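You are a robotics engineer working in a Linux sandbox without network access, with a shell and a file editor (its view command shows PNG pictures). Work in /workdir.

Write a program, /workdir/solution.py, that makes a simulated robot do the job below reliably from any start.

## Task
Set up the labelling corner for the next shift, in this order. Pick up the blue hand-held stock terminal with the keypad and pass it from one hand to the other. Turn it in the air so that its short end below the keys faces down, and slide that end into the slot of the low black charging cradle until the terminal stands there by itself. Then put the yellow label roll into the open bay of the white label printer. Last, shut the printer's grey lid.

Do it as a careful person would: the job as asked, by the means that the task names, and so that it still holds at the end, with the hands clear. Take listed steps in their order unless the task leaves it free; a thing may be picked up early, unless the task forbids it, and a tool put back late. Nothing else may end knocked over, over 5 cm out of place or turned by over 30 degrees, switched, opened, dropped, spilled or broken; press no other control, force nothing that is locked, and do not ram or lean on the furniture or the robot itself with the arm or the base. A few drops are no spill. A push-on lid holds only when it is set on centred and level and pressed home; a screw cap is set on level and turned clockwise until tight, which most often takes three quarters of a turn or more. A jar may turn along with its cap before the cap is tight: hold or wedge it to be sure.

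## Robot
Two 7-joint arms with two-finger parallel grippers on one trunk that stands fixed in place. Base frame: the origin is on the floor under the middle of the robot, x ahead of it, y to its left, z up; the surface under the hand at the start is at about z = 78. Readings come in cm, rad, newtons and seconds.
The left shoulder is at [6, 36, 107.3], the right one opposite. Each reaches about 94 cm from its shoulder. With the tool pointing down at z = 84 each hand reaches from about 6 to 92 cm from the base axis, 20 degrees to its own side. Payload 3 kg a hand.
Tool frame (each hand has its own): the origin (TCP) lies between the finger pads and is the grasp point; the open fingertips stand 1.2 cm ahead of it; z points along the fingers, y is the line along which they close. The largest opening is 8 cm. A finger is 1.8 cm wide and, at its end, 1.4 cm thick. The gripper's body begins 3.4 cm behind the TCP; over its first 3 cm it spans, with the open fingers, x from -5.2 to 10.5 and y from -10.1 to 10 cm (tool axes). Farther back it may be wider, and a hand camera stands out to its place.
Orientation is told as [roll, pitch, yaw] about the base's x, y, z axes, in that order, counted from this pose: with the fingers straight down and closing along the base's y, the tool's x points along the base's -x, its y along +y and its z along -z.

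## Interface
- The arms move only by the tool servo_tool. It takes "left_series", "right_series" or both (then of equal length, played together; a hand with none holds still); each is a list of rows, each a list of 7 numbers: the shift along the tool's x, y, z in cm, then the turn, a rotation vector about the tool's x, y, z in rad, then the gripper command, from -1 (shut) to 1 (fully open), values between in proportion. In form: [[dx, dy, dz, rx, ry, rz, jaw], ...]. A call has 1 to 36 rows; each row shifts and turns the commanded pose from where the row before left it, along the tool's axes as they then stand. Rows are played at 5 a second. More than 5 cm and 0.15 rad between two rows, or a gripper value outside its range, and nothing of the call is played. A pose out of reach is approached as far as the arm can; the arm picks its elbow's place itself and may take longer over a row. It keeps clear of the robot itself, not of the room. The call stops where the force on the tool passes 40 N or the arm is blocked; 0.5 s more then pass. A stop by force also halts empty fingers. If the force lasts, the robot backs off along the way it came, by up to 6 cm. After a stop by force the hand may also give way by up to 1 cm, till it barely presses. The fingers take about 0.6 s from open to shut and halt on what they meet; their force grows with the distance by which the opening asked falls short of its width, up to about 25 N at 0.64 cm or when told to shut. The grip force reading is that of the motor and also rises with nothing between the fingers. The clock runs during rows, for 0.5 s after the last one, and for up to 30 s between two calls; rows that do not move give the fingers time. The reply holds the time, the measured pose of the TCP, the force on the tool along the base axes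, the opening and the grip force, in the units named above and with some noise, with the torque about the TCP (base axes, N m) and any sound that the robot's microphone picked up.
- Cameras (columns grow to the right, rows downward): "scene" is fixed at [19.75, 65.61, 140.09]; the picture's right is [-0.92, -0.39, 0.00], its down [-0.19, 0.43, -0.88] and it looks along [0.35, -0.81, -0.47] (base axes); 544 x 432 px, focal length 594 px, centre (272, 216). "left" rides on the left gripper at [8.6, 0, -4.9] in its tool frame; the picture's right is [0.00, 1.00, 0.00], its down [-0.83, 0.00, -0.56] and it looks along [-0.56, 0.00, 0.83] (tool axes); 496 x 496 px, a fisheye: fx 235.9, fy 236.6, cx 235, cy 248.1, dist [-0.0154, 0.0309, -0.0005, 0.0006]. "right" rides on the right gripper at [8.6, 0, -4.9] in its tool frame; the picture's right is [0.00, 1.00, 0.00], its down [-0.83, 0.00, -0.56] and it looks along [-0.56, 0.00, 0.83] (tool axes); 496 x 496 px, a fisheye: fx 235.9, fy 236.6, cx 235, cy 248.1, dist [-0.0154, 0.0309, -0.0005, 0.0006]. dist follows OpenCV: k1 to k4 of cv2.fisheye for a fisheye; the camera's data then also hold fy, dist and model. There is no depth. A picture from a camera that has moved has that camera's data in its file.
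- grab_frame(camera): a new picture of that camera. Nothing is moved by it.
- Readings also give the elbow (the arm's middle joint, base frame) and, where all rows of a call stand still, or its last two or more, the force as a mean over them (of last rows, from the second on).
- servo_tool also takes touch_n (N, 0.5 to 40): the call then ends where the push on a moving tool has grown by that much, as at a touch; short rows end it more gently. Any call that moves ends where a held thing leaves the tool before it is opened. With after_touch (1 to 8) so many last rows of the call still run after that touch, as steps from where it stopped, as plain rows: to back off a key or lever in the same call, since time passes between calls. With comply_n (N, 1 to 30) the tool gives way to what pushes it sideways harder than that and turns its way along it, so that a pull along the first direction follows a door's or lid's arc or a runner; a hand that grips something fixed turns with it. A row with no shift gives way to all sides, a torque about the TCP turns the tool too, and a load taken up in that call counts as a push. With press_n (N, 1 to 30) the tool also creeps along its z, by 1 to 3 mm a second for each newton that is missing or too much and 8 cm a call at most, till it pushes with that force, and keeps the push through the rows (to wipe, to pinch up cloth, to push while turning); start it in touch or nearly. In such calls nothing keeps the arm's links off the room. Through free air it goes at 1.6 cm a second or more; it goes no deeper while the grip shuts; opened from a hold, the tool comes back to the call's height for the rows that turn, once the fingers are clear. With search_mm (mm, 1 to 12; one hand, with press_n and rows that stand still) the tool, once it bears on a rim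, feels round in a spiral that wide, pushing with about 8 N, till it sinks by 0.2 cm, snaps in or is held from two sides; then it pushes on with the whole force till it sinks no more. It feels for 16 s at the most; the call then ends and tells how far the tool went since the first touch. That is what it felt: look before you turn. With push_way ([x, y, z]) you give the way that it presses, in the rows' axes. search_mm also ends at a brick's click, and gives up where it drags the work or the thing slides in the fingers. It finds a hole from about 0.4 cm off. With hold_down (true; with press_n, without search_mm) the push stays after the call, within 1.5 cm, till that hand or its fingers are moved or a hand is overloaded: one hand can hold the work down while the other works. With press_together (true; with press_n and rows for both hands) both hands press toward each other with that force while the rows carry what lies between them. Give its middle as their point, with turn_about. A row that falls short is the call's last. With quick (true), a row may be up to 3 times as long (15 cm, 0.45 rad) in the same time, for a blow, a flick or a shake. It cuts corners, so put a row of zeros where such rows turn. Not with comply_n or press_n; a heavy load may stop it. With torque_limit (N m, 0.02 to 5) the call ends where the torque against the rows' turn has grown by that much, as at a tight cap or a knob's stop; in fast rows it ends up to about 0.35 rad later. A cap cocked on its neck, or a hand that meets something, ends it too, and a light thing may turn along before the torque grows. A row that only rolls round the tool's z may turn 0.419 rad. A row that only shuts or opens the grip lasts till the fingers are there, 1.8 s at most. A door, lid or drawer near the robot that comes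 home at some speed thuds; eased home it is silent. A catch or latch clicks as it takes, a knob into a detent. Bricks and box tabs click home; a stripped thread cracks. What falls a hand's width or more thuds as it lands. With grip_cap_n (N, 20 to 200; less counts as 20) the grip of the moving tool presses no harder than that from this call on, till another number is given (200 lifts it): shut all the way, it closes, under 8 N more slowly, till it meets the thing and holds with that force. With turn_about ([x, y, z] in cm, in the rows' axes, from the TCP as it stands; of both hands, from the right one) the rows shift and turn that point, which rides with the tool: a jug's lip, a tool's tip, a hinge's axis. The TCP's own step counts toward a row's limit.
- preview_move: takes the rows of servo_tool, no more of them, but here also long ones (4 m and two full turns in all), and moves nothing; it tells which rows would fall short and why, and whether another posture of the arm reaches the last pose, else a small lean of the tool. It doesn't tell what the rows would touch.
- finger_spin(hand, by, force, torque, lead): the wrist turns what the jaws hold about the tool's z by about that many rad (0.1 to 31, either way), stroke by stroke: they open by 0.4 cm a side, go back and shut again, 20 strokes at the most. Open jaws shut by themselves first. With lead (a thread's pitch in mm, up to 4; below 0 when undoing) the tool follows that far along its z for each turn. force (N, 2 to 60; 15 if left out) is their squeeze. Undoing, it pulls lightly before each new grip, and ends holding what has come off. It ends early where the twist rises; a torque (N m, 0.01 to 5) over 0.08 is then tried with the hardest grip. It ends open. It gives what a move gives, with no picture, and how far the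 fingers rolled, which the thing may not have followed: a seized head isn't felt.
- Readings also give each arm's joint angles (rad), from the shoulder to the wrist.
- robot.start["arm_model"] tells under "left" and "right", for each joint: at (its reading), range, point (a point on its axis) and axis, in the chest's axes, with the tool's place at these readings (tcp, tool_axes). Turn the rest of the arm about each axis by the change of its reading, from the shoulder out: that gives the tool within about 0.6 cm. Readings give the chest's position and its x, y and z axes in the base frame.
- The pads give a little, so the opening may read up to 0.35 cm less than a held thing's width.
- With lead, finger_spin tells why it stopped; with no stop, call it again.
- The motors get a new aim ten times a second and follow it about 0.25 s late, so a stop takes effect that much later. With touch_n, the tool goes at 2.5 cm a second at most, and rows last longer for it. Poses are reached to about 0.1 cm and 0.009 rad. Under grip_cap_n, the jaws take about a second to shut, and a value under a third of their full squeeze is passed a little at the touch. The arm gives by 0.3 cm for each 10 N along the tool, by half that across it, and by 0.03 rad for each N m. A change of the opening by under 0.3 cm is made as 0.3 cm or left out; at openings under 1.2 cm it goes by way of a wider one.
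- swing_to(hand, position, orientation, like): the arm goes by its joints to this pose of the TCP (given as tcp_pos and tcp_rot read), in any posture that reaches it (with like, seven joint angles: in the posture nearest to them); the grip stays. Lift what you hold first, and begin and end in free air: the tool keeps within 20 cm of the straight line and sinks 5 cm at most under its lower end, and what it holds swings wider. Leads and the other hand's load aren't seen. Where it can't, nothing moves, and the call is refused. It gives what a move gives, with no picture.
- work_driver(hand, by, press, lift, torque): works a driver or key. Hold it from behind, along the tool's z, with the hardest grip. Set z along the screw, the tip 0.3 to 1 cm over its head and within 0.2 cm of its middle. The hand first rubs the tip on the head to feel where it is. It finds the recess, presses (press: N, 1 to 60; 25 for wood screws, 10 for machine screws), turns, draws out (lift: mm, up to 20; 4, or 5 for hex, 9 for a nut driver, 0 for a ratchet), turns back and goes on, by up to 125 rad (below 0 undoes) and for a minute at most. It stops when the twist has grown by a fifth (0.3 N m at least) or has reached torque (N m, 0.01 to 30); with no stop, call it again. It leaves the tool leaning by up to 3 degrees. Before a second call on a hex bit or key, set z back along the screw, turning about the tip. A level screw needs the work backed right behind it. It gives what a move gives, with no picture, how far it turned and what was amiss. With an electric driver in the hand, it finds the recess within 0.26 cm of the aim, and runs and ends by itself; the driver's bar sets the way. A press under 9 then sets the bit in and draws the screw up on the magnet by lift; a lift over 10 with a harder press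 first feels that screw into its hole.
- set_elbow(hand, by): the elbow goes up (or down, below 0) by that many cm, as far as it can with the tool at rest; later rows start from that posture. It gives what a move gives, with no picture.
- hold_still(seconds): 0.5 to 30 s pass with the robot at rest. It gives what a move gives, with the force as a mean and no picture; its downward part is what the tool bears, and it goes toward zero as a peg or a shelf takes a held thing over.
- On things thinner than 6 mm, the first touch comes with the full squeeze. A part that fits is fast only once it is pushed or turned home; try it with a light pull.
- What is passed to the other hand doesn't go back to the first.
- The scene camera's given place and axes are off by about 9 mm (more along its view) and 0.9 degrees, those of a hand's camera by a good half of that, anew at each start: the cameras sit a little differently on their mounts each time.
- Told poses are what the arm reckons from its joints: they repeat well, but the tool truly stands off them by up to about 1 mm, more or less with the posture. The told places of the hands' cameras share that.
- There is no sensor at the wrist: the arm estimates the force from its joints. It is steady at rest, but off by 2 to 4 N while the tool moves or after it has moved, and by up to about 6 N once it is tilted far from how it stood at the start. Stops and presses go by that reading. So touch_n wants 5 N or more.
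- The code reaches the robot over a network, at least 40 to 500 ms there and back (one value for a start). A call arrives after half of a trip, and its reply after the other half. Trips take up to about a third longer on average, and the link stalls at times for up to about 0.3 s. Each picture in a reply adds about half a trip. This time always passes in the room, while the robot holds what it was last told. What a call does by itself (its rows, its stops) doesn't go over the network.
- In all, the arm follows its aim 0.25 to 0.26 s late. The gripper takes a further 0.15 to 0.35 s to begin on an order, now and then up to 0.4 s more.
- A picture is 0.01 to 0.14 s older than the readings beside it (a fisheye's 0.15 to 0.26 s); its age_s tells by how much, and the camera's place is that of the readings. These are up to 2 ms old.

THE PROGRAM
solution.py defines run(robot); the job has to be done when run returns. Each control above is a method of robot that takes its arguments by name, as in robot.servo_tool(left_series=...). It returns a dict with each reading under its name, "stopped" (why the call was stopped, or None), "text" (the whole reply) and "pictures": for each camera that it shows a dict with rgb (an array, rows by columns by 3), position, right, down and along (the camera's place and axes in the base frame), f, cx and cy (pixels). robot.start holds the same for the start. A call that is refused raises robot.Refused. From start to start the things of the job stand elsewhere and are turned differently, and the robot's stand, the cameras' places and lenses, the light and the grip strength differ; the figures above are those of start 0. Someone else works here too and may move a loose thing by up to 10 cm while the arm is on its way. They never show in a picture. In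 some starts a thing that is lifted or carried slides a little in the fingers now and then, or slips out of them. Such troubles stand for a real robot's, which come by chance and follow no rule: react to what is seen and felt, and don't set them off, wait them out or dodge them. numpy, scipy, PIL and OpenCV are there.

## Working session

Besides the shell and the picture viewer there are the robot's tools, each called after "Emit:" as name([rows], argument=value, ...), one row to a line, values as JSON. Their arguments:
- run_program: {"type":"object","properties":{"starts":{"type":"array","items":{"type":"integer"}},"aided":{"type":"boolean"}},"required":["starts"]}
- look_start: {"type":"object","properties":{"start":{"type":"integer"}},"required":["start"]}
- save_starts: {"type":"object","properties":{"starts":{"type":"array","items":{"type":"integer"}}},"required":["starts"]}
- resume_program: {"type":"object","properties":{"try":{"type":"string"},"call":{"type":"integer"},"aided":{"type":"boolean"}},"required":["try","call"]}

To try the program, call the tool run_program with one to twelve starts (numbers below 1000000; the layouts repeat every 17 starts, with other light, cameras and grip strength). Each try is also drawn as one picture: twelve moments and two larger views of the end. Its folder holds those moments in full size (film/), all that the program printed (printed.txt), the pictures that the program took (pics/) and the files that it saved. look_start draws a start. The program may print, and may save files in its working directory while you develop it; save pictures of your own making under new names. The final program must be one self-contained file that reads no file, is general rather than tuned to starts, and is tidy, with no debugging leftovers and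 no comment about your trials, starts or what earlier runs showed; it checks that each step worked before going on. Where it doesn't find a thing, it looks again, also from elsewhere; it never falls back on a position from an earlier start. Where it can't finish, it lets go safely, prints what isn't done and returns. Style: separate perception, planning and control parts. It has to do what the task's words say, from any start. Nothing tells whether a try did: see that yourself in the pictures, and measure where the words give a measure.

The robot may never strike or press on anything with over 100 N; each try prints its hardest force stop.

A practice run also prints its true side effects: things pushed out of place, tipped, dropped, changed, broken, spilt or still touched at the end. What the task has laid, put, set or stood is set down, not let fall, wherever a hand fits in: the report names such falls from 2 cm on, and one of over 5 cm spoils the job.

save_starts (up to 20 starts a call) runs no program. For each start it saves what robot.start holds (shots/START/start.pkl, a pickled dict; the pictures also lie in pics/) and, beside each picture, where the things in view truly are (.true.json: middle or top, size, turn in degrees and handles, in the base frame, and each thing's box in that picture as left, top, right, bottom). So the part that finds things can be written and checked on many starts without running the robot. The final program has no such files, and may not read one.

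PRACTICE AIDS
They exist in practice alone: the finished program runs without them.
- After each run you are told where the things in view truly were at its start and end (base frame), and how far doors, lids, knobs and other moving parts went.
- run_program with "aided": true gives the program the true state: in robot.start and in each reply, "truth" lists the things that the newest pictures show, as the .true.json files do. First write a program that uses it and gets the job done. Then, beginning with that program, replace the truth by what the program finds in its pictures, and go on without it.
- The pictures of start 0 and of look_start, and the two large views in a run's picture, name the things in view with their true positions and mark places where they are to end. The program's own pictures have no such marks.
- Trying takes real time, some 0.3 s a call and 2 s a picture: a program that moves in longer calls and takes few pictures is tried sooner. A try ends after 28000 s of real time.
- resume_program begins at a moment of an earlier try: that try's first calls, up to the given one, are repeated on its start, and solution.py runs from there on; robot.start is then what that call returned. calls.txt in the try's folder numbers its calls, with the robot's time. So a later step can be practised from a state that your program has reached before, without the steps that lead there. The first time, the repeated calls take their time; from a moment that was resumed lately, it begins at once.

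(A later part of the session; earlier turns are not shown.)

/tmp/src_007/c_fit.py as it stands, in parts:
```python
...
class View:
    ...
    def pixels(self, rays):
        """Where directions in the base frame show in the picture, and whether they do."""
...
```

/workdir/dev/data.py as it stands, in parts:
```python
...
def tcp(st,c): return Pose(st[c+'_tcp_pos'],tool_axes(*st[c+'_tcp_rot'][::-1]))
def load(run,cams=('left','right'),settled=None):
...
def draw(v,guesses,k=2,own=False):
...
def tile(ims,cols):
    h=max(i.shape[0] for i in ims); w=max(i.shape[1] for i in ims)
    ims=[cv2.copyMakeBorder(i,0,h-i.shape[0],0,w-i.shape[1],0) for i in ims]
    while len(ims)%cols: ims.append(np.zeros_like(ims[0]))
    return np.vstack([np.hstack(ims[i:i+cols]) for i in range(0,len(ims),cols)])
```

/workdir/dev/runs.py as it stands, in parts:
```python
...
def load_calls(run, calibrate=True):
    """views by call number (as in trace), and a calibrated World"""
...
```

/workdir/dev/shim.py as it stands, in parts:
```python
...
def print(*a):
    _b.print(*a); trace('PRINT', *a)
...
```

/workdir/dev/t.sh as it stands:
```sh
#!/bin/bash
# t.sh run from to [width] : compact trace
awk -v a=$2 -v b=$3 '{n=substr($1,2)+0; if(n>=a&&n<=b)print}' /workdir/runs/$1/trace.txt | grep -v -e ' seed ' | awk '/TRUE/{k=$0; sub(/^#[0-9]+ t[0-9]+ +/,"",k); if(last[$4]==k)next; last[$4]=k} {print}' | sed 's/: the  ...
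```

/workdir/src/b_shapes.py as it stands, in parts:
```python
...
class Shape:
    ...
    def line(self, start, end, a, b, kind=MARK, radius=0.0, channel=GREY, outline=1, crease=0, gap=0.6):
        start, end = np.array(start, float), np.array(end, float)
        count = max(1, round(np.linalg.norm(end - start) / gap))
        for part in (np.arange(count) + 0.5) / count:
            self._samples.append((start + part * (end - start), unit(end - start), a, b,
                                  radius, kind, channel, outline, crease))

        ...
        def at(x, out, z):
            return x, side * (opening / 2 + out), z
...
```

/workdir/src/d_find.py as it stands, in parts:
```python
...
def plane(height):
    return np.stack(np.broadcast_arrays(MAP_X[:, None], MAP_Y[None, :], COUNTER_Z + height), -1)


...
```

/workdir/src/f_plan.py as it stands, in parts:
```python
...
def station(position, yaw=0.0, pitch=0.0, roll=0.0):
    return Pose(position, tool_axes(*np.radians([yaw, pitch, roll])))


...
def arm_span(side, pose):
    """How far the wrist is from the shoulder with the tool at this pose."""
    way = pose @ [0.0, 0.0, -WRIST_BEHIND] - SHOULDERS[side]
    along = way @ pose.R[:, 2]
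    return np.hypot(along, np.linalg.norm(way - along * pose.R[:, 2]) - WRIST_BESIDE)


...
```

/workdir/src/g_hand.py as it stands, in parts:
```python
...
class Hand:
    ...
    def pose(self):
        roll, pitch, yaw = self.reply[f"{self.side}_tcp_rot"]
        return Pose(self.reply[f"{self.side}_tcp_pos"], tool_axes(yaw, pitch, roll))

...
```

```bash
cd /workdir; cat dev/data.py | head -60; grep -E '^#23 .*seed terminal' runs/011_start7/trace.txt runs/011_start13/trace.txt | cut -c1-130 | head -24; grep -h brass runs/011*/trace.txt
```

```text
import sys,pickle,glob,os
sys.path.insert(0,'/workdir/dev')
src=''.join(open(f).read() for f in sorted(glob.glob('/workdir/src/[a-z]_*.py')))
exec(compile(src,'solution','exec'),globals())
import json
np.set_printoptions(precision=2,suppress=True,linewidth=200)
def tcp(st,c): return Pose(st[c+'_tcp_pos'],tool_axes(*st[c+'_tcp_rot'][::-1]))
def load(run,cams=('left','right'),settled=None):
    M={}; out=[]
    settled=settled if settled is not None else not run.startswith(('003','004','005'))
    for e in pickle.load(open(f'/workdir/runs/{run}/log.pkl','rb')):
        c=e['cam']
        if c not in cams: continue
        st=e['st']; pic=e['reply']['pictures'][c]
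        tool=tcp(st,c)
        if c not in M: M[c]=Mount(pic,tool)
        if not settled:
            M[c].told=Pose([8.6,0,-4.9],np.array([[0,1,0],[-0.8265,0,-0.563],[-0.563,0,0.8265]]).T)
            cam=Mount(pic,Pose()).told; tool=cam@M[c].told.inverse()
        v=View(pic,M[c],tool,st[c+'_grip_width']); v.cam=c; v.rgb=pic['rgb']; v.tag=e['tag']; v.st=st
        v.truth={t['name']:t for t in (e['reply'].get('truth') or [])}
        out.append(v)
    return out
def load_start(s):
    st=pickle.load(open(f'/workdir/shots/{s}/start.pkl','rb')); out=[]
    T={t['name']:t for f in glob.glob(f'/workdir/shots/{s}/pics/*.true.json') for t in json.load(open(f))['things']}
    for c in ('left','right'):
        p=st['pictures'][c]; v=View(p,Mount(p,tcp(st,c)),tcp(st,c),st[c+'_grip_width']); v.cam=c; v.rgb=p['rgb']; v.truth=T; out.append(v)
    return out
def true_poses(views):
    T={}
    for v in views: T.update(v.truth)
    yaw=lambda n:turn(np.radians(T[n]['yaw']+90)*Z)
    pr=Pose([T['printer lid']['pivot'][0]-5.55,T['printer lid']['pivot'][1],78])
    return dict(printer=pr,cradle=Pose([*T['charging cradle']['centre'][:2],78],yaw('charging cradle')) if 'charging cradle' in T else pr.shifted([5.25,16,0]),terminal=Pose(T['stock terminal']['centre'],yaw('stock terminal')),roll=Pose(T['label roll']['centre']))
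def draw(v,guesses,k=2,own=False):
    im=cv2.resize(np.clip(255*(v.rgb[...,::-1]/255.)**(1/1.4),0,255).astype(np.uint8),None,fx=k,fy=k,interpolation=cv2.INTER_CUBIC)
    for sh,po,hid in [(g.shape,g.pose,g.hiders) for g in guesses]+[(v.gripper,v.tool,[])]*own:
        m=match_edges(sh,po,v,0.3,hid); s=m.point-v.pose.p
        if not len(s): continue
        uv=v.pixels(s)[0]; e=np.abs(dot(m.normal,unit(s)))/PIXEL
        for u,w,ee in zip(uv,m.weight,e):
            cv2.circle(im,tuple(np.round(((u+0.5)*k-0.5)*16).astype(int).tolist()),16,(255,0,255) if w==0 else (0,255,0) if ee<1.3 else (0,0,255),-1,cv2.LINE_AA,4)
    return im
def tile(ims,cols):
    h=max(i.shape[0] for i in ims); w=max(i.shape[1] for i in ims)
    ims=[cv2.copyMakeBorder(i,0,h-i.shape[0],0,w-i.shape[1],0) for i in ims]
    while len(ims)%cols: ims.append(np.zeros_like(ims[0]))
    return np.vstack([np.hstack(ims[i:i+cols]) for i in range(0,len(ims),cols)])
runs/011_start7/trace.txt:#23 t32 seed terminal 0.31 0.37 <55.30 2.82 79.19|-0.0 -0.0 -0.2>
runs/011_start7/trace.txt:#23 t32 seed terminal 0.28 0.69 <49.45 2.84 79.17|-0.0 -0.0 0.4>
runs/011_start7/trace.txt:#23 t32 seed terminal 0.19 0.80 <49.50 2.83 79.20|0.0 0.0 -179.7>
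runs/011_start7/trace.txt:#23 t32 seed terminal 0.19 0.80 <49.50 2.83 79.20|-0.0 -0.0 0.3>
runs/011_start7/trace.txt:#23 t32 seed terminal 0.13 0.44 <51.78 2.83 79.20|0.0 0.0 -179.9>
runs/011_start7/trace.txt:#23 t32 seed terminal 0.11 0.12 <91.48 36.81 79.20|0.0 0.0 8.9>
runs/011_start7/trace.txt:#23 t32 seed terminal 0.10 0.07 <80.12 35.83 79.20|-0.0 0.0 177.8>
runs/011_start7/trace.txt:#23 t32 seed terminal 0.10 0.15 <44.49 3.20 81.50|90.0 -0.0 -94.9>
runs/011_start7/trace.txt:#23 t32 seed terminal 0.10 0.16 <44.09 3.36 81.50|90.0 -0.0 89.4>
runs/011_start7/trace.txt:#23 t32 seed terminal 0.10 0.17 <44.10 3.36 81.50|-90.0 0.0 -90.8>
runs/011_start13/trace.txt:#23 t31 seed terminal 0.52 0.65 <49.57 7.61 79.19|0.0 0.0 0.5>
runs/011_start13/trace.txt:#23 t31 seed terminal 0.24 0.33 <55.15 7.54 79.19|-0.0 -0.0 -0.8>
runs/011_start13/trace.txt:#23 t31 seed terminal 0.11 0.72 <49.54 7.59 79.20|-0.0 0.0 0.0>
runs/011_start13/trace.txt:#23 t31 seed terminal 0.11 0.72 <49.54 7.59 79.20|0.0 -0.0 -180.0>
runs/011_start13/trace.txt:#23 t31 seed terminal 0.10 0.13 <44.13 6.82 81.50|90.0 -0.0 -87.5>
runs/011_start13/trace.txt:#23 t31 seed terminal 0.10 0.17 <44.05 4.20 81.50|90.0 -0.0 90.4>
runs/011_start13/trace.txt:#23 t31 seed terminal 0.10 0.17 <44.04 4.13 81.50|-90.0 0.0 -89.6>
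runs/011_start13/trace.txt:#23 t31 seed terminal 0.10 0.15 <44.15 6.42 81.50|-90.0 0.0 91.7>
runs/011_start13/trace.txt:#23 t31 seed terminal 0.09 0.43 <51.70 7.57 79.20|0.0 -0.0 179.7>
runs/011_start13/trace.txt:#23 t31 seed terminal 0.08 0.29 <49.52 9.89 81.51|90.0 -0.0 1.0>
#26 t44 brass 0.00
#30 t49 brass -0.05
#81 t127 brass 1.02
#84 t132 brass -0.01
#78 t129 brass -0.01
#81 t135 brass 0.74
#26 t46 brass -0.03
#29 t51 brass 0.03
#80 t134 brass -0.05
#83 t138 brass -0.02
#110 t166 brass -0.04
#113 t171 brass -0.04
```

```bash
cd /workdir; cat > /tmp/a.py <<'E'
exec(open('/workdir/dev/runs.py').read())
ims=[]
for run,ns in (('011_start7',(80,83,97,131)),('011_start13',(81,84)),('011_start16',(78,81))):
    V,w=load_calls(run)
    for n in ns:
        v=V[n]; t=v.truth['stock terminal']; print(run,n,t['centre'],t['yaw'],t['tilt'])
        u=v.pixels(np.array([t['centre']])-v.pose.p)[0][0].astype(int)
        im=draw(v,[],2); im=cv2.copyMakeBorder(im,200,200,200,200,0)
        ims.append(im[2*u[1]+30:2*u[1]+370,2*u[0]+40:2*u[0]+360])
cv2.imwrite('/tmp/o.png',tile(ims,4))
E
python /tmp/a.py
```

```text
011_start7 80 [65.3, 16.2, 79.4] -123.0 90
011_start7 83 [65.3, 16.2, 79.4] -123.0 90
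011_start7 97 [65.3, 16.2, 79.4] -123.0 90
011_start7 131 [65.3, 16.2, 79.4] -123.0 90
011_start13 81 [55.7, 8.1, 81.5] 170.0 90
011_start13 84 [55.7, 8.1, 81.5] 170.0 90
011_start16 78 [51.0, 16.7, 79.3] -91.0 90
011_start16 81 [51.0, 16.7, 79.3] -91.0 90
```

View /tmp/o.png

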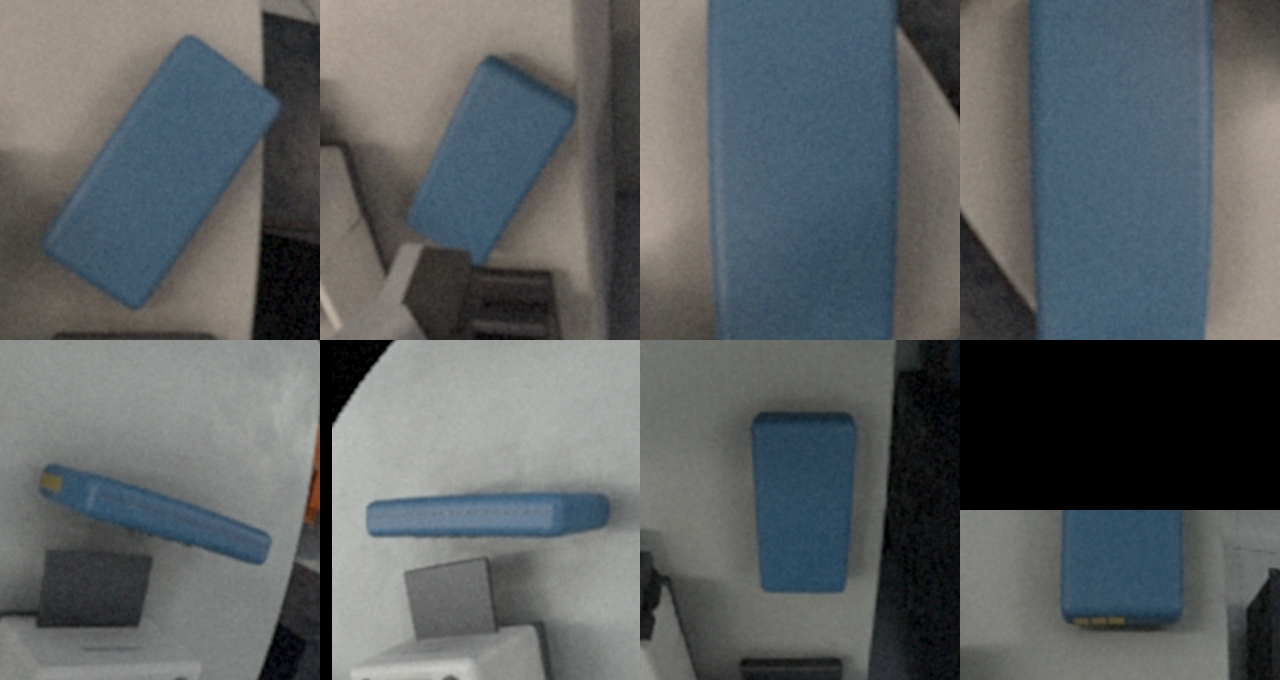

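```bash
cd /workdir; cat > /tmp/a.py <<'E'
import pickle,numpy as np
np.set_printoptions(precision=2,suppress=True,linewidth=200)
for run,ns in (('011_start7',(0,11,64,101,129,143,144,158,159)),('011_start16',None),('011_start14',(58,89,102,116,117,120)),('011_start3',(11,43,55,78,81))):
    log=[l for l in pickle.load(open('runs/'+run+'/calls.pkl','rb')) if not isinstance(l[2],str)]
    print(run)
    if ns is None: ns=[i for i,l in enumerate(log) if i>80 and l[0]=='servo_tool' and len(l[1].get('left_series',[]))>7][:7]
    for n in ns:
        r=log[n][2]; print(' ',n,r['left_tcp_pos'],np.degrees(r['left_tcp_rot']).round(),np.array(r['left_joint angles']))
print(log[0][2]['arm_model']['left']['range'])
E
python /tmp/a.py; cat > /tmp/b.py <<'E'
exec(open('/workdir/dev/runs.py').read())
ims=[]
for run in ('011_start7','011_start13','011_start3','010_start8'):
    V,w=load_calls(run); ov=list(V.values())[:7]
    pts=plane(0.0); tot=0; ws=1e-9
    for v in ov:
        val,sh=v.at(pts,v.rgb.astype(np.float32)); wt=(sh/np.linalg.norm(pts-v.pose.p,axis=-1)**4)[...,None]; tot=tot+wt*val; ws=ws+wt
    im=np.clip(255*((tot/ws)[...,::-1]/255)**0.7,0,255).astype(np.uint8)
    im=cv2.resize(im,None,fx=2,fy=2)
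    for y in (-40,-20,0,20,30): cv2.line(im,(int((y+55)*4),0),(int((y+55)*4),360),(0,0,255),1)
    for x in (20,40,60,80): cv2.line(im,(0,int((x-10)*4)),(380,int((x-10)*4)),(0,255,0),1)
    ims.append(im)
cv2.imwrite('/tmp/o.png',tile(ims,4))
E
python /tmp/b.py
```

```text
011_start7
  0 [61.28, 29.5, 112.86] [0. 0. 0.] [ 0.03 -0.01  0.08  1.93  0.    1.22  0.12]
  11 [43.88, 36.04, 111.9] [ -0.  -0. -20.] [ 0.05 -0.56 -0.05  2.49 -0.03  1.21 -0.33]
  64 [43.97, 36.01, 112.04] [  0.   0. -20.] [ 0.6  -0.64 -0.51  2.48 -0.31  1.26 -0.06]
  101 [44.07, 36.01, 111.89] [ -0.  -0. -20.] [ 0.54 -0.62 -0.46  2.48 -0.27  1.24 -0.1 ]
  129 [61.43, 18.71, 90.24] [  0.  20. 147.] [ 0.13  0.27  0.18  2.33  0.25  0.21 -3.66]
  143 [56.9, 15.34, 105.14] [-12. -69.  15.] [-0.19 -0.16  0.62  2.46 -2.23  0.51 -3.64]
  144 [56.86, 15.07, 94.47] [ -1. -71.  -0.] [-0.15  0.13  0.63  2.5  -2.49  0.82 -3.54]
  158 [73.22, 15.07, 98.03] [  0. -71.  -0.] [ 0.56  0.41 -0.26  1.93 -2.51  0.47 -3.52]
  159 [67.66, 15.1, 104.42] [ -0. -39.  -0.] [ 1.    0.57 -0.84  1.51 -2.8  -0.57 -2.99]
011_start16
  93 [46.32, 16.81, 89.76] [  0.  20. 179.] [ 0.37 -0.01 -0.01  2.71 -0.79  0.16 -2.04]
  106 [52.15, 15.19, 95.68] [-12. -70.  16.] [ 0.43 -0.02  0.13  2.62 -2.33  0.81 -3.47]
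  110 [70.4, 15.12, 98.56] [  0. -70.  -1.] [ 0.31  0.32  0.03  2.05 -2.48  0.53 -3.63]
  116 [74.37, 15.01, 92.29] [  1. -71.  -0.] [ 0.31  0.53  0.02  1.9  -2.54  0.59 -3.56]
  120 [68.69, 14.99, 94.22] [ -0. -70.   1.] [ 0.35  0.36  0.02  2.11 -2.52  0.64 -3.54]
  122 [62.08, 15.17, 103.98] [  0. -36.  -0.] [ 1.22  0.5  -1.02  1.71 -2.79 -0.57 -3.  ]
  123 [61.21, 15.95, 104.36] [ -0. -35.  -1.] [ 1.2   0.43 -0.97  1.74 -2.85 -0.57 -2.98]
011_start14
  58 [44.1, 36.05, 111.96] [ -0.   0. -20.] [ 0.27 -0.57 -0.24  2.48 -0.13  1.22 -0.23]
  89 [47.3, 3.03, 90.19] [ 0. 20. 32.] [0.42 0.27 0.17 2.18 0.35 0.88 0.9 ]
  102 [52.12, 14.74, 94.74] [  0. -70.   0.] [ 2.24  1.57 -1.3   2.47  2.65  0.29 -0.93]
  116 [68.39, 14.85, 98.42] [  0. -69.   0.] [ 1.72  1.44 -1.4   2.04  2.57  0.33 -1.13]
  117 [58.84, 14.65, 105.95] [  0. -17.   0.] [ 1.94  0.81 -1.71  2.17  0.91  0.96 -0.19]
  120 [43.96, 35.95, 112.01] [ -0.   0. -20.] [ 2.18  0.82 -2.37  2.45  0.55  1.38 -0.84]
011_start3
  11 [43.94, 35.97, 112.11] [  0.  -0. -20.] [ 0.12 -0.56 -0.1   2.49 -0.06  1.21 -0.3 ]
  43 [46.1, 8.8, 95.03] [-65.   0.  -0.] [ 0.55  0.04 -0.23  2.54  1.58  1.05 -0.94]
  55 [52.94, 14.86, 95.26] [  0.   0. -90.] [ 0.68  0.07 -0.26  2.32  0.02  0.75 -1.16]
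  78 [74.98, 14.78, 102.73] [ -0.  -1. -90.] [ 0.52  0.61 -0.3   1.33  0.19  1.23 -1.38]Traceback (most recent call last):
  File "/tmp/a.py", line 8, in <module>
    r=log[n][2]; print(' ',n,r['left_tcp_pos'],np.degrees(r['left_tcp_rot']).round(),np.array(r['left_joint angles']))
                             ~^^^^^^^^^^^^^^^^
KeyError: 'left_tcp_pos'
```

View /tmp/o.png

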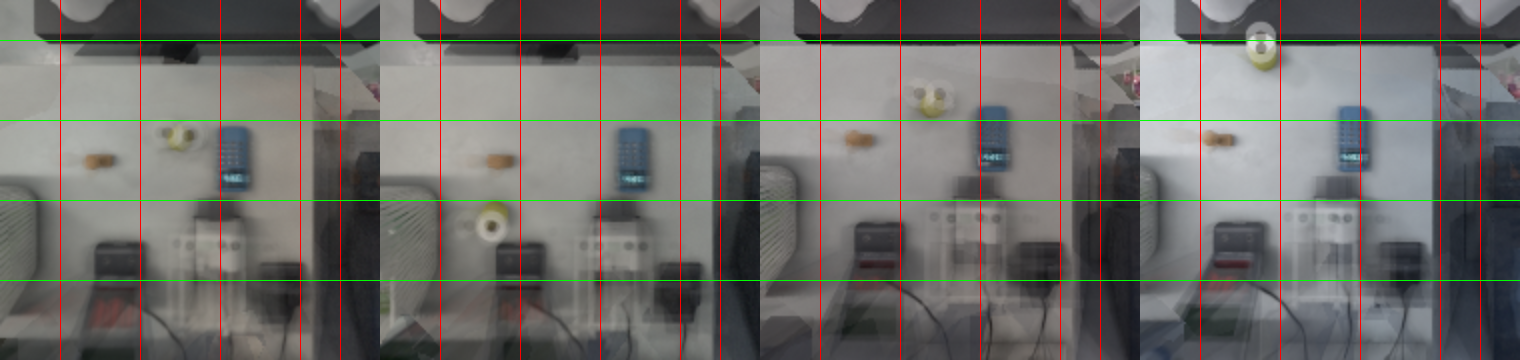

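```bash
cd /workdir; dev/t.sh 011_start14 72 88 330 | grep preview | sed 's/left hand would fall short//' | cut -c1-260 | head -9; dev/t.sh 011_start13 84 125 140 | grep -v -e preview -e 'TRUE label' | head -40; dev/t.sh 011_start12 76 160 200 | grep -B2 -A3 'fell short'
```

```text
#72 t115 preview left <47.34 3.03 80.19|0 10.0 31.7> ok
#73 t115 preview left <73.93 14.83 92.13|-180.0 80.0 -179.8> : row 2, 3, 4, 5 (row 2: joint 2, 5 at its end (1 is at the shoulder); short by 0.3 cm and 0.035 rad; another posture of the arm reaches the last pose)
#74 t115 preview left <75.93 14.83 92.14|180.0 80.0 0.1> : row 5, 6, 7 (row 5: the arm is stretched; short by 15.4 cm and 0.0 rad; no clear posture reaches the last pose from here)
#75 t115 preview left <47.34 3.03 79.89|0 10.0 31.7> ok
#76 t115 preview left <74.23 14.83 92.13|-180.0 80.0 -179.8> : row 2, 3, 4, 5 (row 2: joint 2, 5 at its end (1 is at the shoulder); short by 0.3 cm and 0.035 rad; another posture of the arm reaches the last pose)
#77 t115 preview left <75.63 14.83 92.14|180.0 80.0 0.1> : row 5, 6, 7 (row 5: the arm is stretched; short by 15.0 cm and 0.0 rad; no clear posture reaches the last pose from here)
#78 t115 preview left <47.34 3.03 79.69|0 10.0 31.7> ok
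#79 t115 preview left <74.43 14.83 92.13|-180.0 80.0 -179.8> : row 2, 3, 4, 5 (row 2: joint 2, 5 at its end (1 is at the shoulder); short by 0.3 cm and 0.035 rad; another posture of the arm reaches the last pose)
#80 t115 preview left <75.43 14.83 92.13|180.0 80.0 0.1> : row 5, 6, 7 (row 5: the arm is stretched; short by 14.9 cm and 0.0 rad; no clear posture reaches the last pose from here)
#84 t132 TRUE stock terminal [55.7, 8.1, 81.5] 170.00 90
#84 t132 brass -0.01
#87 t137 play left 17 <56.49 13.47 93.80|0 20.0 82.0> err [ 0.06 0.08 -0.04] w 7.99 F [ 1. -1. -0.1] 
#89 t138 follow terminal 1 1.00 <55.71 8.09 81.49|90.0 0.0 -98.3>
#90 t140 play left 2 <56.50 13.53 87.29|0 20.0 81.7> err [-0.1 0.05 -0.03] w 7.99 F [-0.8 -0.1 -0.6] 
#92 t141 follow terminal 1 1.00 <55.65 8.10 81.49|90.0 0.0 -98.3>
#93 t142 play left 1 <56.45 13.54 86.99|0 20.0 81.7> err [ 0.09 -0.07 0.01] w 7.99 F [-0.1 -0.7 -1.3] 
#94 t144 play left 5 <56.45 13.54 83.79|0 20.0 81.7> {'touch_n': 8.0} err [-0.03 0.01 -0.02] w 7.99 F [0.8 0.1 0.2] 
#95 t146 TRUE stock terminal [55.6, 8.1, 81.5] -8.00 90
#95 t146 play left 4 <56.42 13.55 83.77|-0.1 20.0 81.6> err [0.01 0. 0.01] w 2.40 F [0.9 0. 0.4] 
#98 t149 TRUE stock terminal [55.5, 8.2, 87.5] 82.00 89
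#98 t149 play left 3 <56.42 13.55 89.78|-0.1 20.0 81.5> err [-0.09 0.06 0.03] w 2.40 F [-1. -0.3 -4.5] 
#99 t149 TRUE stock terminal [55.5, 8.1, 87.5] 80.00 90
#100 t157 TRUE stock terminal [56.0, 18.1, 109.5] -64.00 28
#100 t157 play left 36 <57.53 20.48 114.81|-45.0 -51.7 -21.9> err [ 0.07 0.11 -0.09] w 2.40 F [-1.8 -1.2 -4.4] 
#101 t161 TRUE stock terminal [57.8, 20.2, 90.0] -91.00 0
#101 t161 play left 16 <57.88 22.48 95.52|0.1 -70.0 -90.6> err [-0.04 0.05 0.04] w 2.40 F [-1.1 -1.7 -1.6] 
#103 t162 follow cradle 1 0.72 <80.08 19.95 77.98|0 0 -0.9>
#104 t165 TRUE stock terminal [76.1, 20.0, 94.0] -91.00 0
#104 t165 play left 10 <76.11 22.32 99.53|0.1 -70.0 -90.9> err [ 0.03 0.01 -0. ] w 2.40 F [-1.9 -0.5 -1.9] 
#106 t169 play right 12 <60.89 8.25 103.98|0 -28.0 31.1> err [-0.17 -0.01 -0.11] w 7.99 F [-1.1 -0.6 -0.4] 
#107 t170 play right 1 <60.89 8.25 103.98|0 -28.0 31.1> err [ 0.05 -0.01 0.01] w 7.99 F [-1.3 -0.1 -0.8] 
#111 t172 in hand terminal 2 0.99 [-0.05 -0.01 0. 0. 0. 0. ]
#111 t172 follow cradle 2 0.76 <80.11 19.94 77.98|0 0 0>
#112 t174 TRUE stock terminal [79.3, 20.0, 92.4] -90.00 0
#112 t174 play left 6 <79.30 22.24 97.98|0.1 -70.0 -90.1> err [ 0.06 0.02 -0.02] w 2.40 F [ 0. -1.1 -1.7] 
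#116 t177 in hand terminal 2 0.99 [-0.02 0.01 0. 0. 0. -0. ]
#116 t177 follow cradle 2 0.67 <80.14 19.97 77.97|0 0 -0.1>
#117 t181 TRUE stock terminal [80.1, 20.0, 87.6] -90.00 0
#117 t181 play left 13 <80.14 22.27 92.29|0.1 -70.0 -90.1> {'touch_n': 8.0} err [0.02 0.03 0.83] w 2.40 F [-1.8 -0.6 -0.5] stopped in row 13
#121 t184 in hand terminal 2 0.97 [-0.02 -0.02 0. 0. 0. 0. ]
#122 t186 TRUE stock terminal [80.0, 20.0, 87.6] -90.00 0
#122 t186 play left 4 <80.15 22.29 93.12|-0.6 -70.1 -89.6> err [-0.04 -0.01 -0.01] w 5.21 F [-0.9 -0.4 -0.5] 
#123 t188 play left 8 <80.14 27.92 95.15|-0.6 -70.1 -89.6> err [ 0.02 0.09 -0.01] w 5.21 F [-0.7 -1.2 -1.6] 
#124 t189 play left 2 <80.16 28.01 99.14|-0.6 -70.0 -89.6> err [ 0. -0.05 -0.09] w 5.21 F [-1.4 -1.3 -1. ] 
#115 t166 play right 1 <23.91 -21.99 86.78|0 14.9 22.5> err [-0.03 -0.06 0.7 ] w 8.00 F [-0.5 -0.4 -0.8] 
#116 t167 play right 5 <23.91 -21.99 83.58|0 14.9 22.5> {'touch_n': 8.0} err [-0.03 -0.06 3.9 ] w 8.00 F [-0.6 -0.5 -0.8] 
#116 t167 PRINT Setback: the right hand fell short of where it should go; trying again.
#117 t168 play right 2 <24.85 -21.65 91.34|0.0 15.2 22.5> err [-0.02 0.05 -0.01] w 8.00 F [-0.5 -1. -1. ] 
#118 t170 play right 4 <24.83 -21.60 103.00|0.0 15.0 22.4> err [-0.01 -0.05 -0.06] w 8.00 F [ 0. -1.3 -0.2] 
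#119 t172 play right 6 <42.00 -28.00 112.00|0.0 0.0 20.0> err [0.01 0.02 0.01] w 8.00 F [-1.1 -0.3 -0.8] 
```

```bash
cd /workdir; dev/t.sh 011_start12 108 132 200 | grep -v TRUE | cut -c1-150; python - <<'E'
exec(open('/workdir/dev/runs.py').read())
log=[l for l in pickle.load(open('runs/011_start12/calls.pkl','rb')) if not isinstance(l[2],str)]
for n in (109,112,115,116,122,125,129):
    r=log[n][2]
    if 'right_tcp_pos' in r: print(n, round(arm_span('right',tcp(r,'right')),2), r['right_joint angles'], r['text'].split('\n')[-1][:200])
for lean in (0,10,15,20,25,30): print(lean,[round(arm_span('right',station((23.9,-22,z),22.5,lean)),1) for z in (83.6,87,93.6)])
E
```

```text
#109 t160 follow label roll 1 0.88 <23.89 -22.01 81.08|0 0.0 0>
#109 t160 follow printer 1 0.91 <69.43 -0.39 77.92|0 -0.1 1.6>
#110 t162 play right 2 <23.89 -22.01 87.08|0.0 14.9 22.5> err [-0.02 -0.06 0.38] w 8.00 F [ 0.1 -0.4 -0.5] 
#111 t163 play right 1 <23.89 -22.01 87.08|0.0 14.9 22.5> err [-0.01 -0.04 0.4 ] w 8.00 F [-0.5 -0.5 -0.8] 
#113 t164 follow label roll 1 0.97 <23.91 -21.99 81.08|0 0.0 0>
#114 t165 play right 1 <23.91 -21.99 86.78|0 14.9 22.5> err [-0.03 -0.06 0.7 ] w 8.00 F [-0.5 -0.5 -0.8] 
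#115 t166 play right 1 <23.91 -21.99 86.78|0 14.9 22.5> err [-0.03 -0.06 0.7 ] w 8.00 F [-0.5 -0.4 -0.8] 
#116 t167 play right 5 <23.91 -21.99 83.58|0 14.9 22.5> {'touch_n': 8.0} err [-0.03 -0.06 3.9 ] w 8.00 F [-0.6 -0.5 -0.8] 
#116 t167 PRINT Setback: the right hand fell short of where it should go; trying again.
#117 t168 play right 2 <24.85 -21.65 91.34|0.0 15.2 22.5> err [-0.02 0.05 -0.01] w 8.00 F [-0.5 -1. -1. ] 
#118 t170 play right 4 <24.83 -21.60 103.00|0.0 15.0 22.4> err [-0.01 -0.05 -0.06] w 8.00 F [ 0. -1.3 -0.2] 
#119 t172 play right 6 <42.00 -28.00 112.00|0.0 0.0 20.0> err [0.01 0.02 0.01] w 8.00 F [-1.1 -0.3 -0.8] 
#120 t172 preview right <23.91 -21.99 83.58|0.0 14.9 22.5> right hand would fall short: row 5 (row 5: the arm would meet the robot's body; short by 4.
#121 t172 preview right <23.91 -21.99 83.58|0.0 14.9 15.0> right hand would fall short: row 5 (row 5: the arm would meet the robot's body; short by 4.
#122 t172 preview right <23.91 -21.99 83.58|0.0 14.9 30.0> right hand would fall short: row 5 (row 5: the arm would meet the robot's body; short by 4.
#123 t172 preview right <23.91 -21.99 83.58|0.0 20.1 15.0> ok
#124 t175 play right 8 <23.91 -21.99 93.58|0.0 20.1 15.0> err [ 0.01 -0.02 -0.05] w 8.00 F [-0.5 -0.6 -0.7] 
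#126 t176 follow label roll 1 0.91 <23.88 -22.02 81.08|0 0.0 0>
#127 t178 play right 2 <23.88 -22.02 87.08|0 20.1 15.0> err [-0.03 -0.01 0.04] w 8.00 F [-0.4 -0.6 -1. ] 
#129 t179 follow label roll 1 0.99 <23.91 -22.00 81.09|0 0.0 0>
#130 t180 play right 1 <23.91 -22.00 86.79|0 20.1 15.0> err [0.02 0.03 0.02] w 8.00 F [-1.8 -0.6 -1.2] 
#131 t182 play right 5 <23.91 -22.00 83.59|0 20.1 15.0> {'touch_n': 8.0} err [ 0.03 -0.01 -0.02] w 8.00 F [ 0.1 -0.6 -0.4] 
#132 t184 play right 4 <23.94 -22.01 83.57|-0.3 20.0 14.8> err [-0.02 -0.02 0. ] w 6.12 F [ 0. -0.5 -0.3] 
112 19.58 [-1.658, 0.799, 1.965, 3.032, -0.829, 1.016, 0.803] chest axes: [[1.0, 0.0, 0.0], [0.0, 1.0, 0.0], [0.0, 0.0, 1.0]]
115 19.58 [-1.658, 0.799, 1.965, 3.032, -0.829, 1.016, 0.803] chest axes: [[1.0, 0.0, 0.0], [0.0, 1.0, 0.0], [0.0, 0.0, 1.0]]
116 19.58 [-1.658, 0.799, 1.965, 3.032, -0.829, 1.016, 0.803] chest axes: [[1.0, 0.0, 0.0], [0.0, 1.0, 0.0], [0.0, 0.0, 1.0]]
125 22.82 [-1.686, 0.988, 2.101, 2.946, -0.642, 1.302, 0.897] chest axes: [[1.0, 0.0, 0.0], [0.0, 1.0, 0.0], [0.0, 0.0, 1.0]]
0 [np.float64(14.2), np.float64(13.9), np.float64(15.6)]
10 [np.float64(17.6), np.float64(17.6), np.float64(19.3)]
15 [np.float64(19.5), np.float64(19.5), np.float64(21.2)]
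20 [np.float64(21.4), np.float64(21.4), np.float64(23.0)]
25 [np.float64(23.3), np.float64(23.3), np.float64(24.8)]
30 [np.float64(25.2), np.float64(25.2), np.float64(26.6)]
```

```bash
cd /workdir; python - <<'E'
import pickle,glob
def L(run): return [l for l in pickle.load(open('runs/'+run+'/calls.pkl','rb')) if not isinstance(l[2],str)]
log=L('011_start10')
for n in (89,90,91,93,113,114,116):
    r=log[n][2]; print(n,log[n][0],r.get('t'),r.get('right_tcp_pos'),r.get('right_grip_width'),r.get('right_grasp_force'),r.get('right_force'),r.get('stopped'))
log=L('007_start13')
for n in range(33,40):
    r=log[n][2]; print(n,log[n][0],r.get('t'),r.get('right_tcp_pos'),r.get('right_grip_width'),r.get('right_grasp_force'),r.get('right_force'),r.get('stopped'))
for run in sorted(glob.glob('runs/011*')):
    log=L(run[5:]); print(run[9:],[(r['right_grip_width'],r['right_grasp_force']) for n,kw,r in log if n=='servo_tool' and 5.5<r['right_grip_width']<6.3][:4])
E
cat > /tmp/b.py <<'E'
exec(open('/workdir/dev/runs.py').read())
V,w=load_calls('011_start10')
cv2.imwrite('/tmp/o.png',tile([draw(V[n],[],2)[450:900,200:750] for n in (92,115)],2))
E
python /tmp/b.py
```

```text
89 servo_tool 126.6 [38.56, -25.16, 83.64] 8.0 0.1 [-0.4, 0.2, 0.6] None
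90 servo_tool 127.8 [38.57, -25.14, 83.65] 6.06 34.8 [0.6, 0.3, -0.6] stopped in row 1 (right hand): the force on the tool passed its limit at 40 N (the readings are from after the stop); the commanded pose is now the measured one
91 hold_still 129.0 [38.56, -25.15, 83.64] 6.1 0.2 [0.3, 0.2, 0.1] None
93 servo_tool 130.7 [38.6, -25.2, 89.71] 0.0 27.4 [0.0, 0.3, -1.4] None
113 servo_tool 154.7 [38.56, -25.01, 83.63] 6.04 34.7 [-0.8, -0.5, 0.0] None
114 hold_still 155.9 [38.56, -25.01, 83.63] 6.04 34.8 [-0.7, -0.6, 0.1] None
116 servo_tool 157.7 [38.64, -25.04, 89.65] 6.04 34.9 [0.3, 0.4, -2.6] None
33 servo_tool 49.9 [48.57, 8.08, 79.71] 7.01 26.3 [-1.7, 0.3, 0.0] None
34 hold_still 51.1 [48.57, 8.07, 79.7] 7.01 26.3 [-1.0, -0.1, -0.1] None
35 grab_frame None None None None None None
36 servo_tool 52.7 [48.66, 8.04, 85.64] 7.01 26.1 [-1.6, 1.3, -2.8] None
37 servo_tool 54.6 [48.66, 8.09, 85.67] 7.01 26.1 [-2.2, 1.0, -2.7] None
38 preview_move None None None None None None
39 servo_tool 59.0 [42.01, -1.04, 93.88] 7.01 25.7 [-0.8, -1.1, -2.3] None
start1 [(6.05, 27.0), (6.05, 27.4), (6.05, 26.9), (6.05, 27.0)]
start10 [(6.06, 34.8), (6.04, 34.7), (6.04, 34.9), (6.04, 35.3)]
start12 [(6.12, 28.7), (6.05, 26.5), (6.05, 27.1), (6.0, 25.4)]
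start13 [(6.02, 26.2), (6.02, 25.8), (6.02, 25.6), (6.02, 26.3)]
start14 [(6.18, 23.3), (6.12, 23.0), (6.12, 22.9), (6.12, 22.6)]
start16 []
start3 [(6.14, 37.2), (6.14, 37.2), (6.14, 36.7), (6.14, 37.2)]
start6 [(6.14, 35.1), (6.14, 35.6), (6.14, 34.9), (6.14, 35.0)]
start7 []
start9 [(6.04, 33.9), (6.04, 34.0), (6.04, 33.8), (6.04, 33.9)]
```

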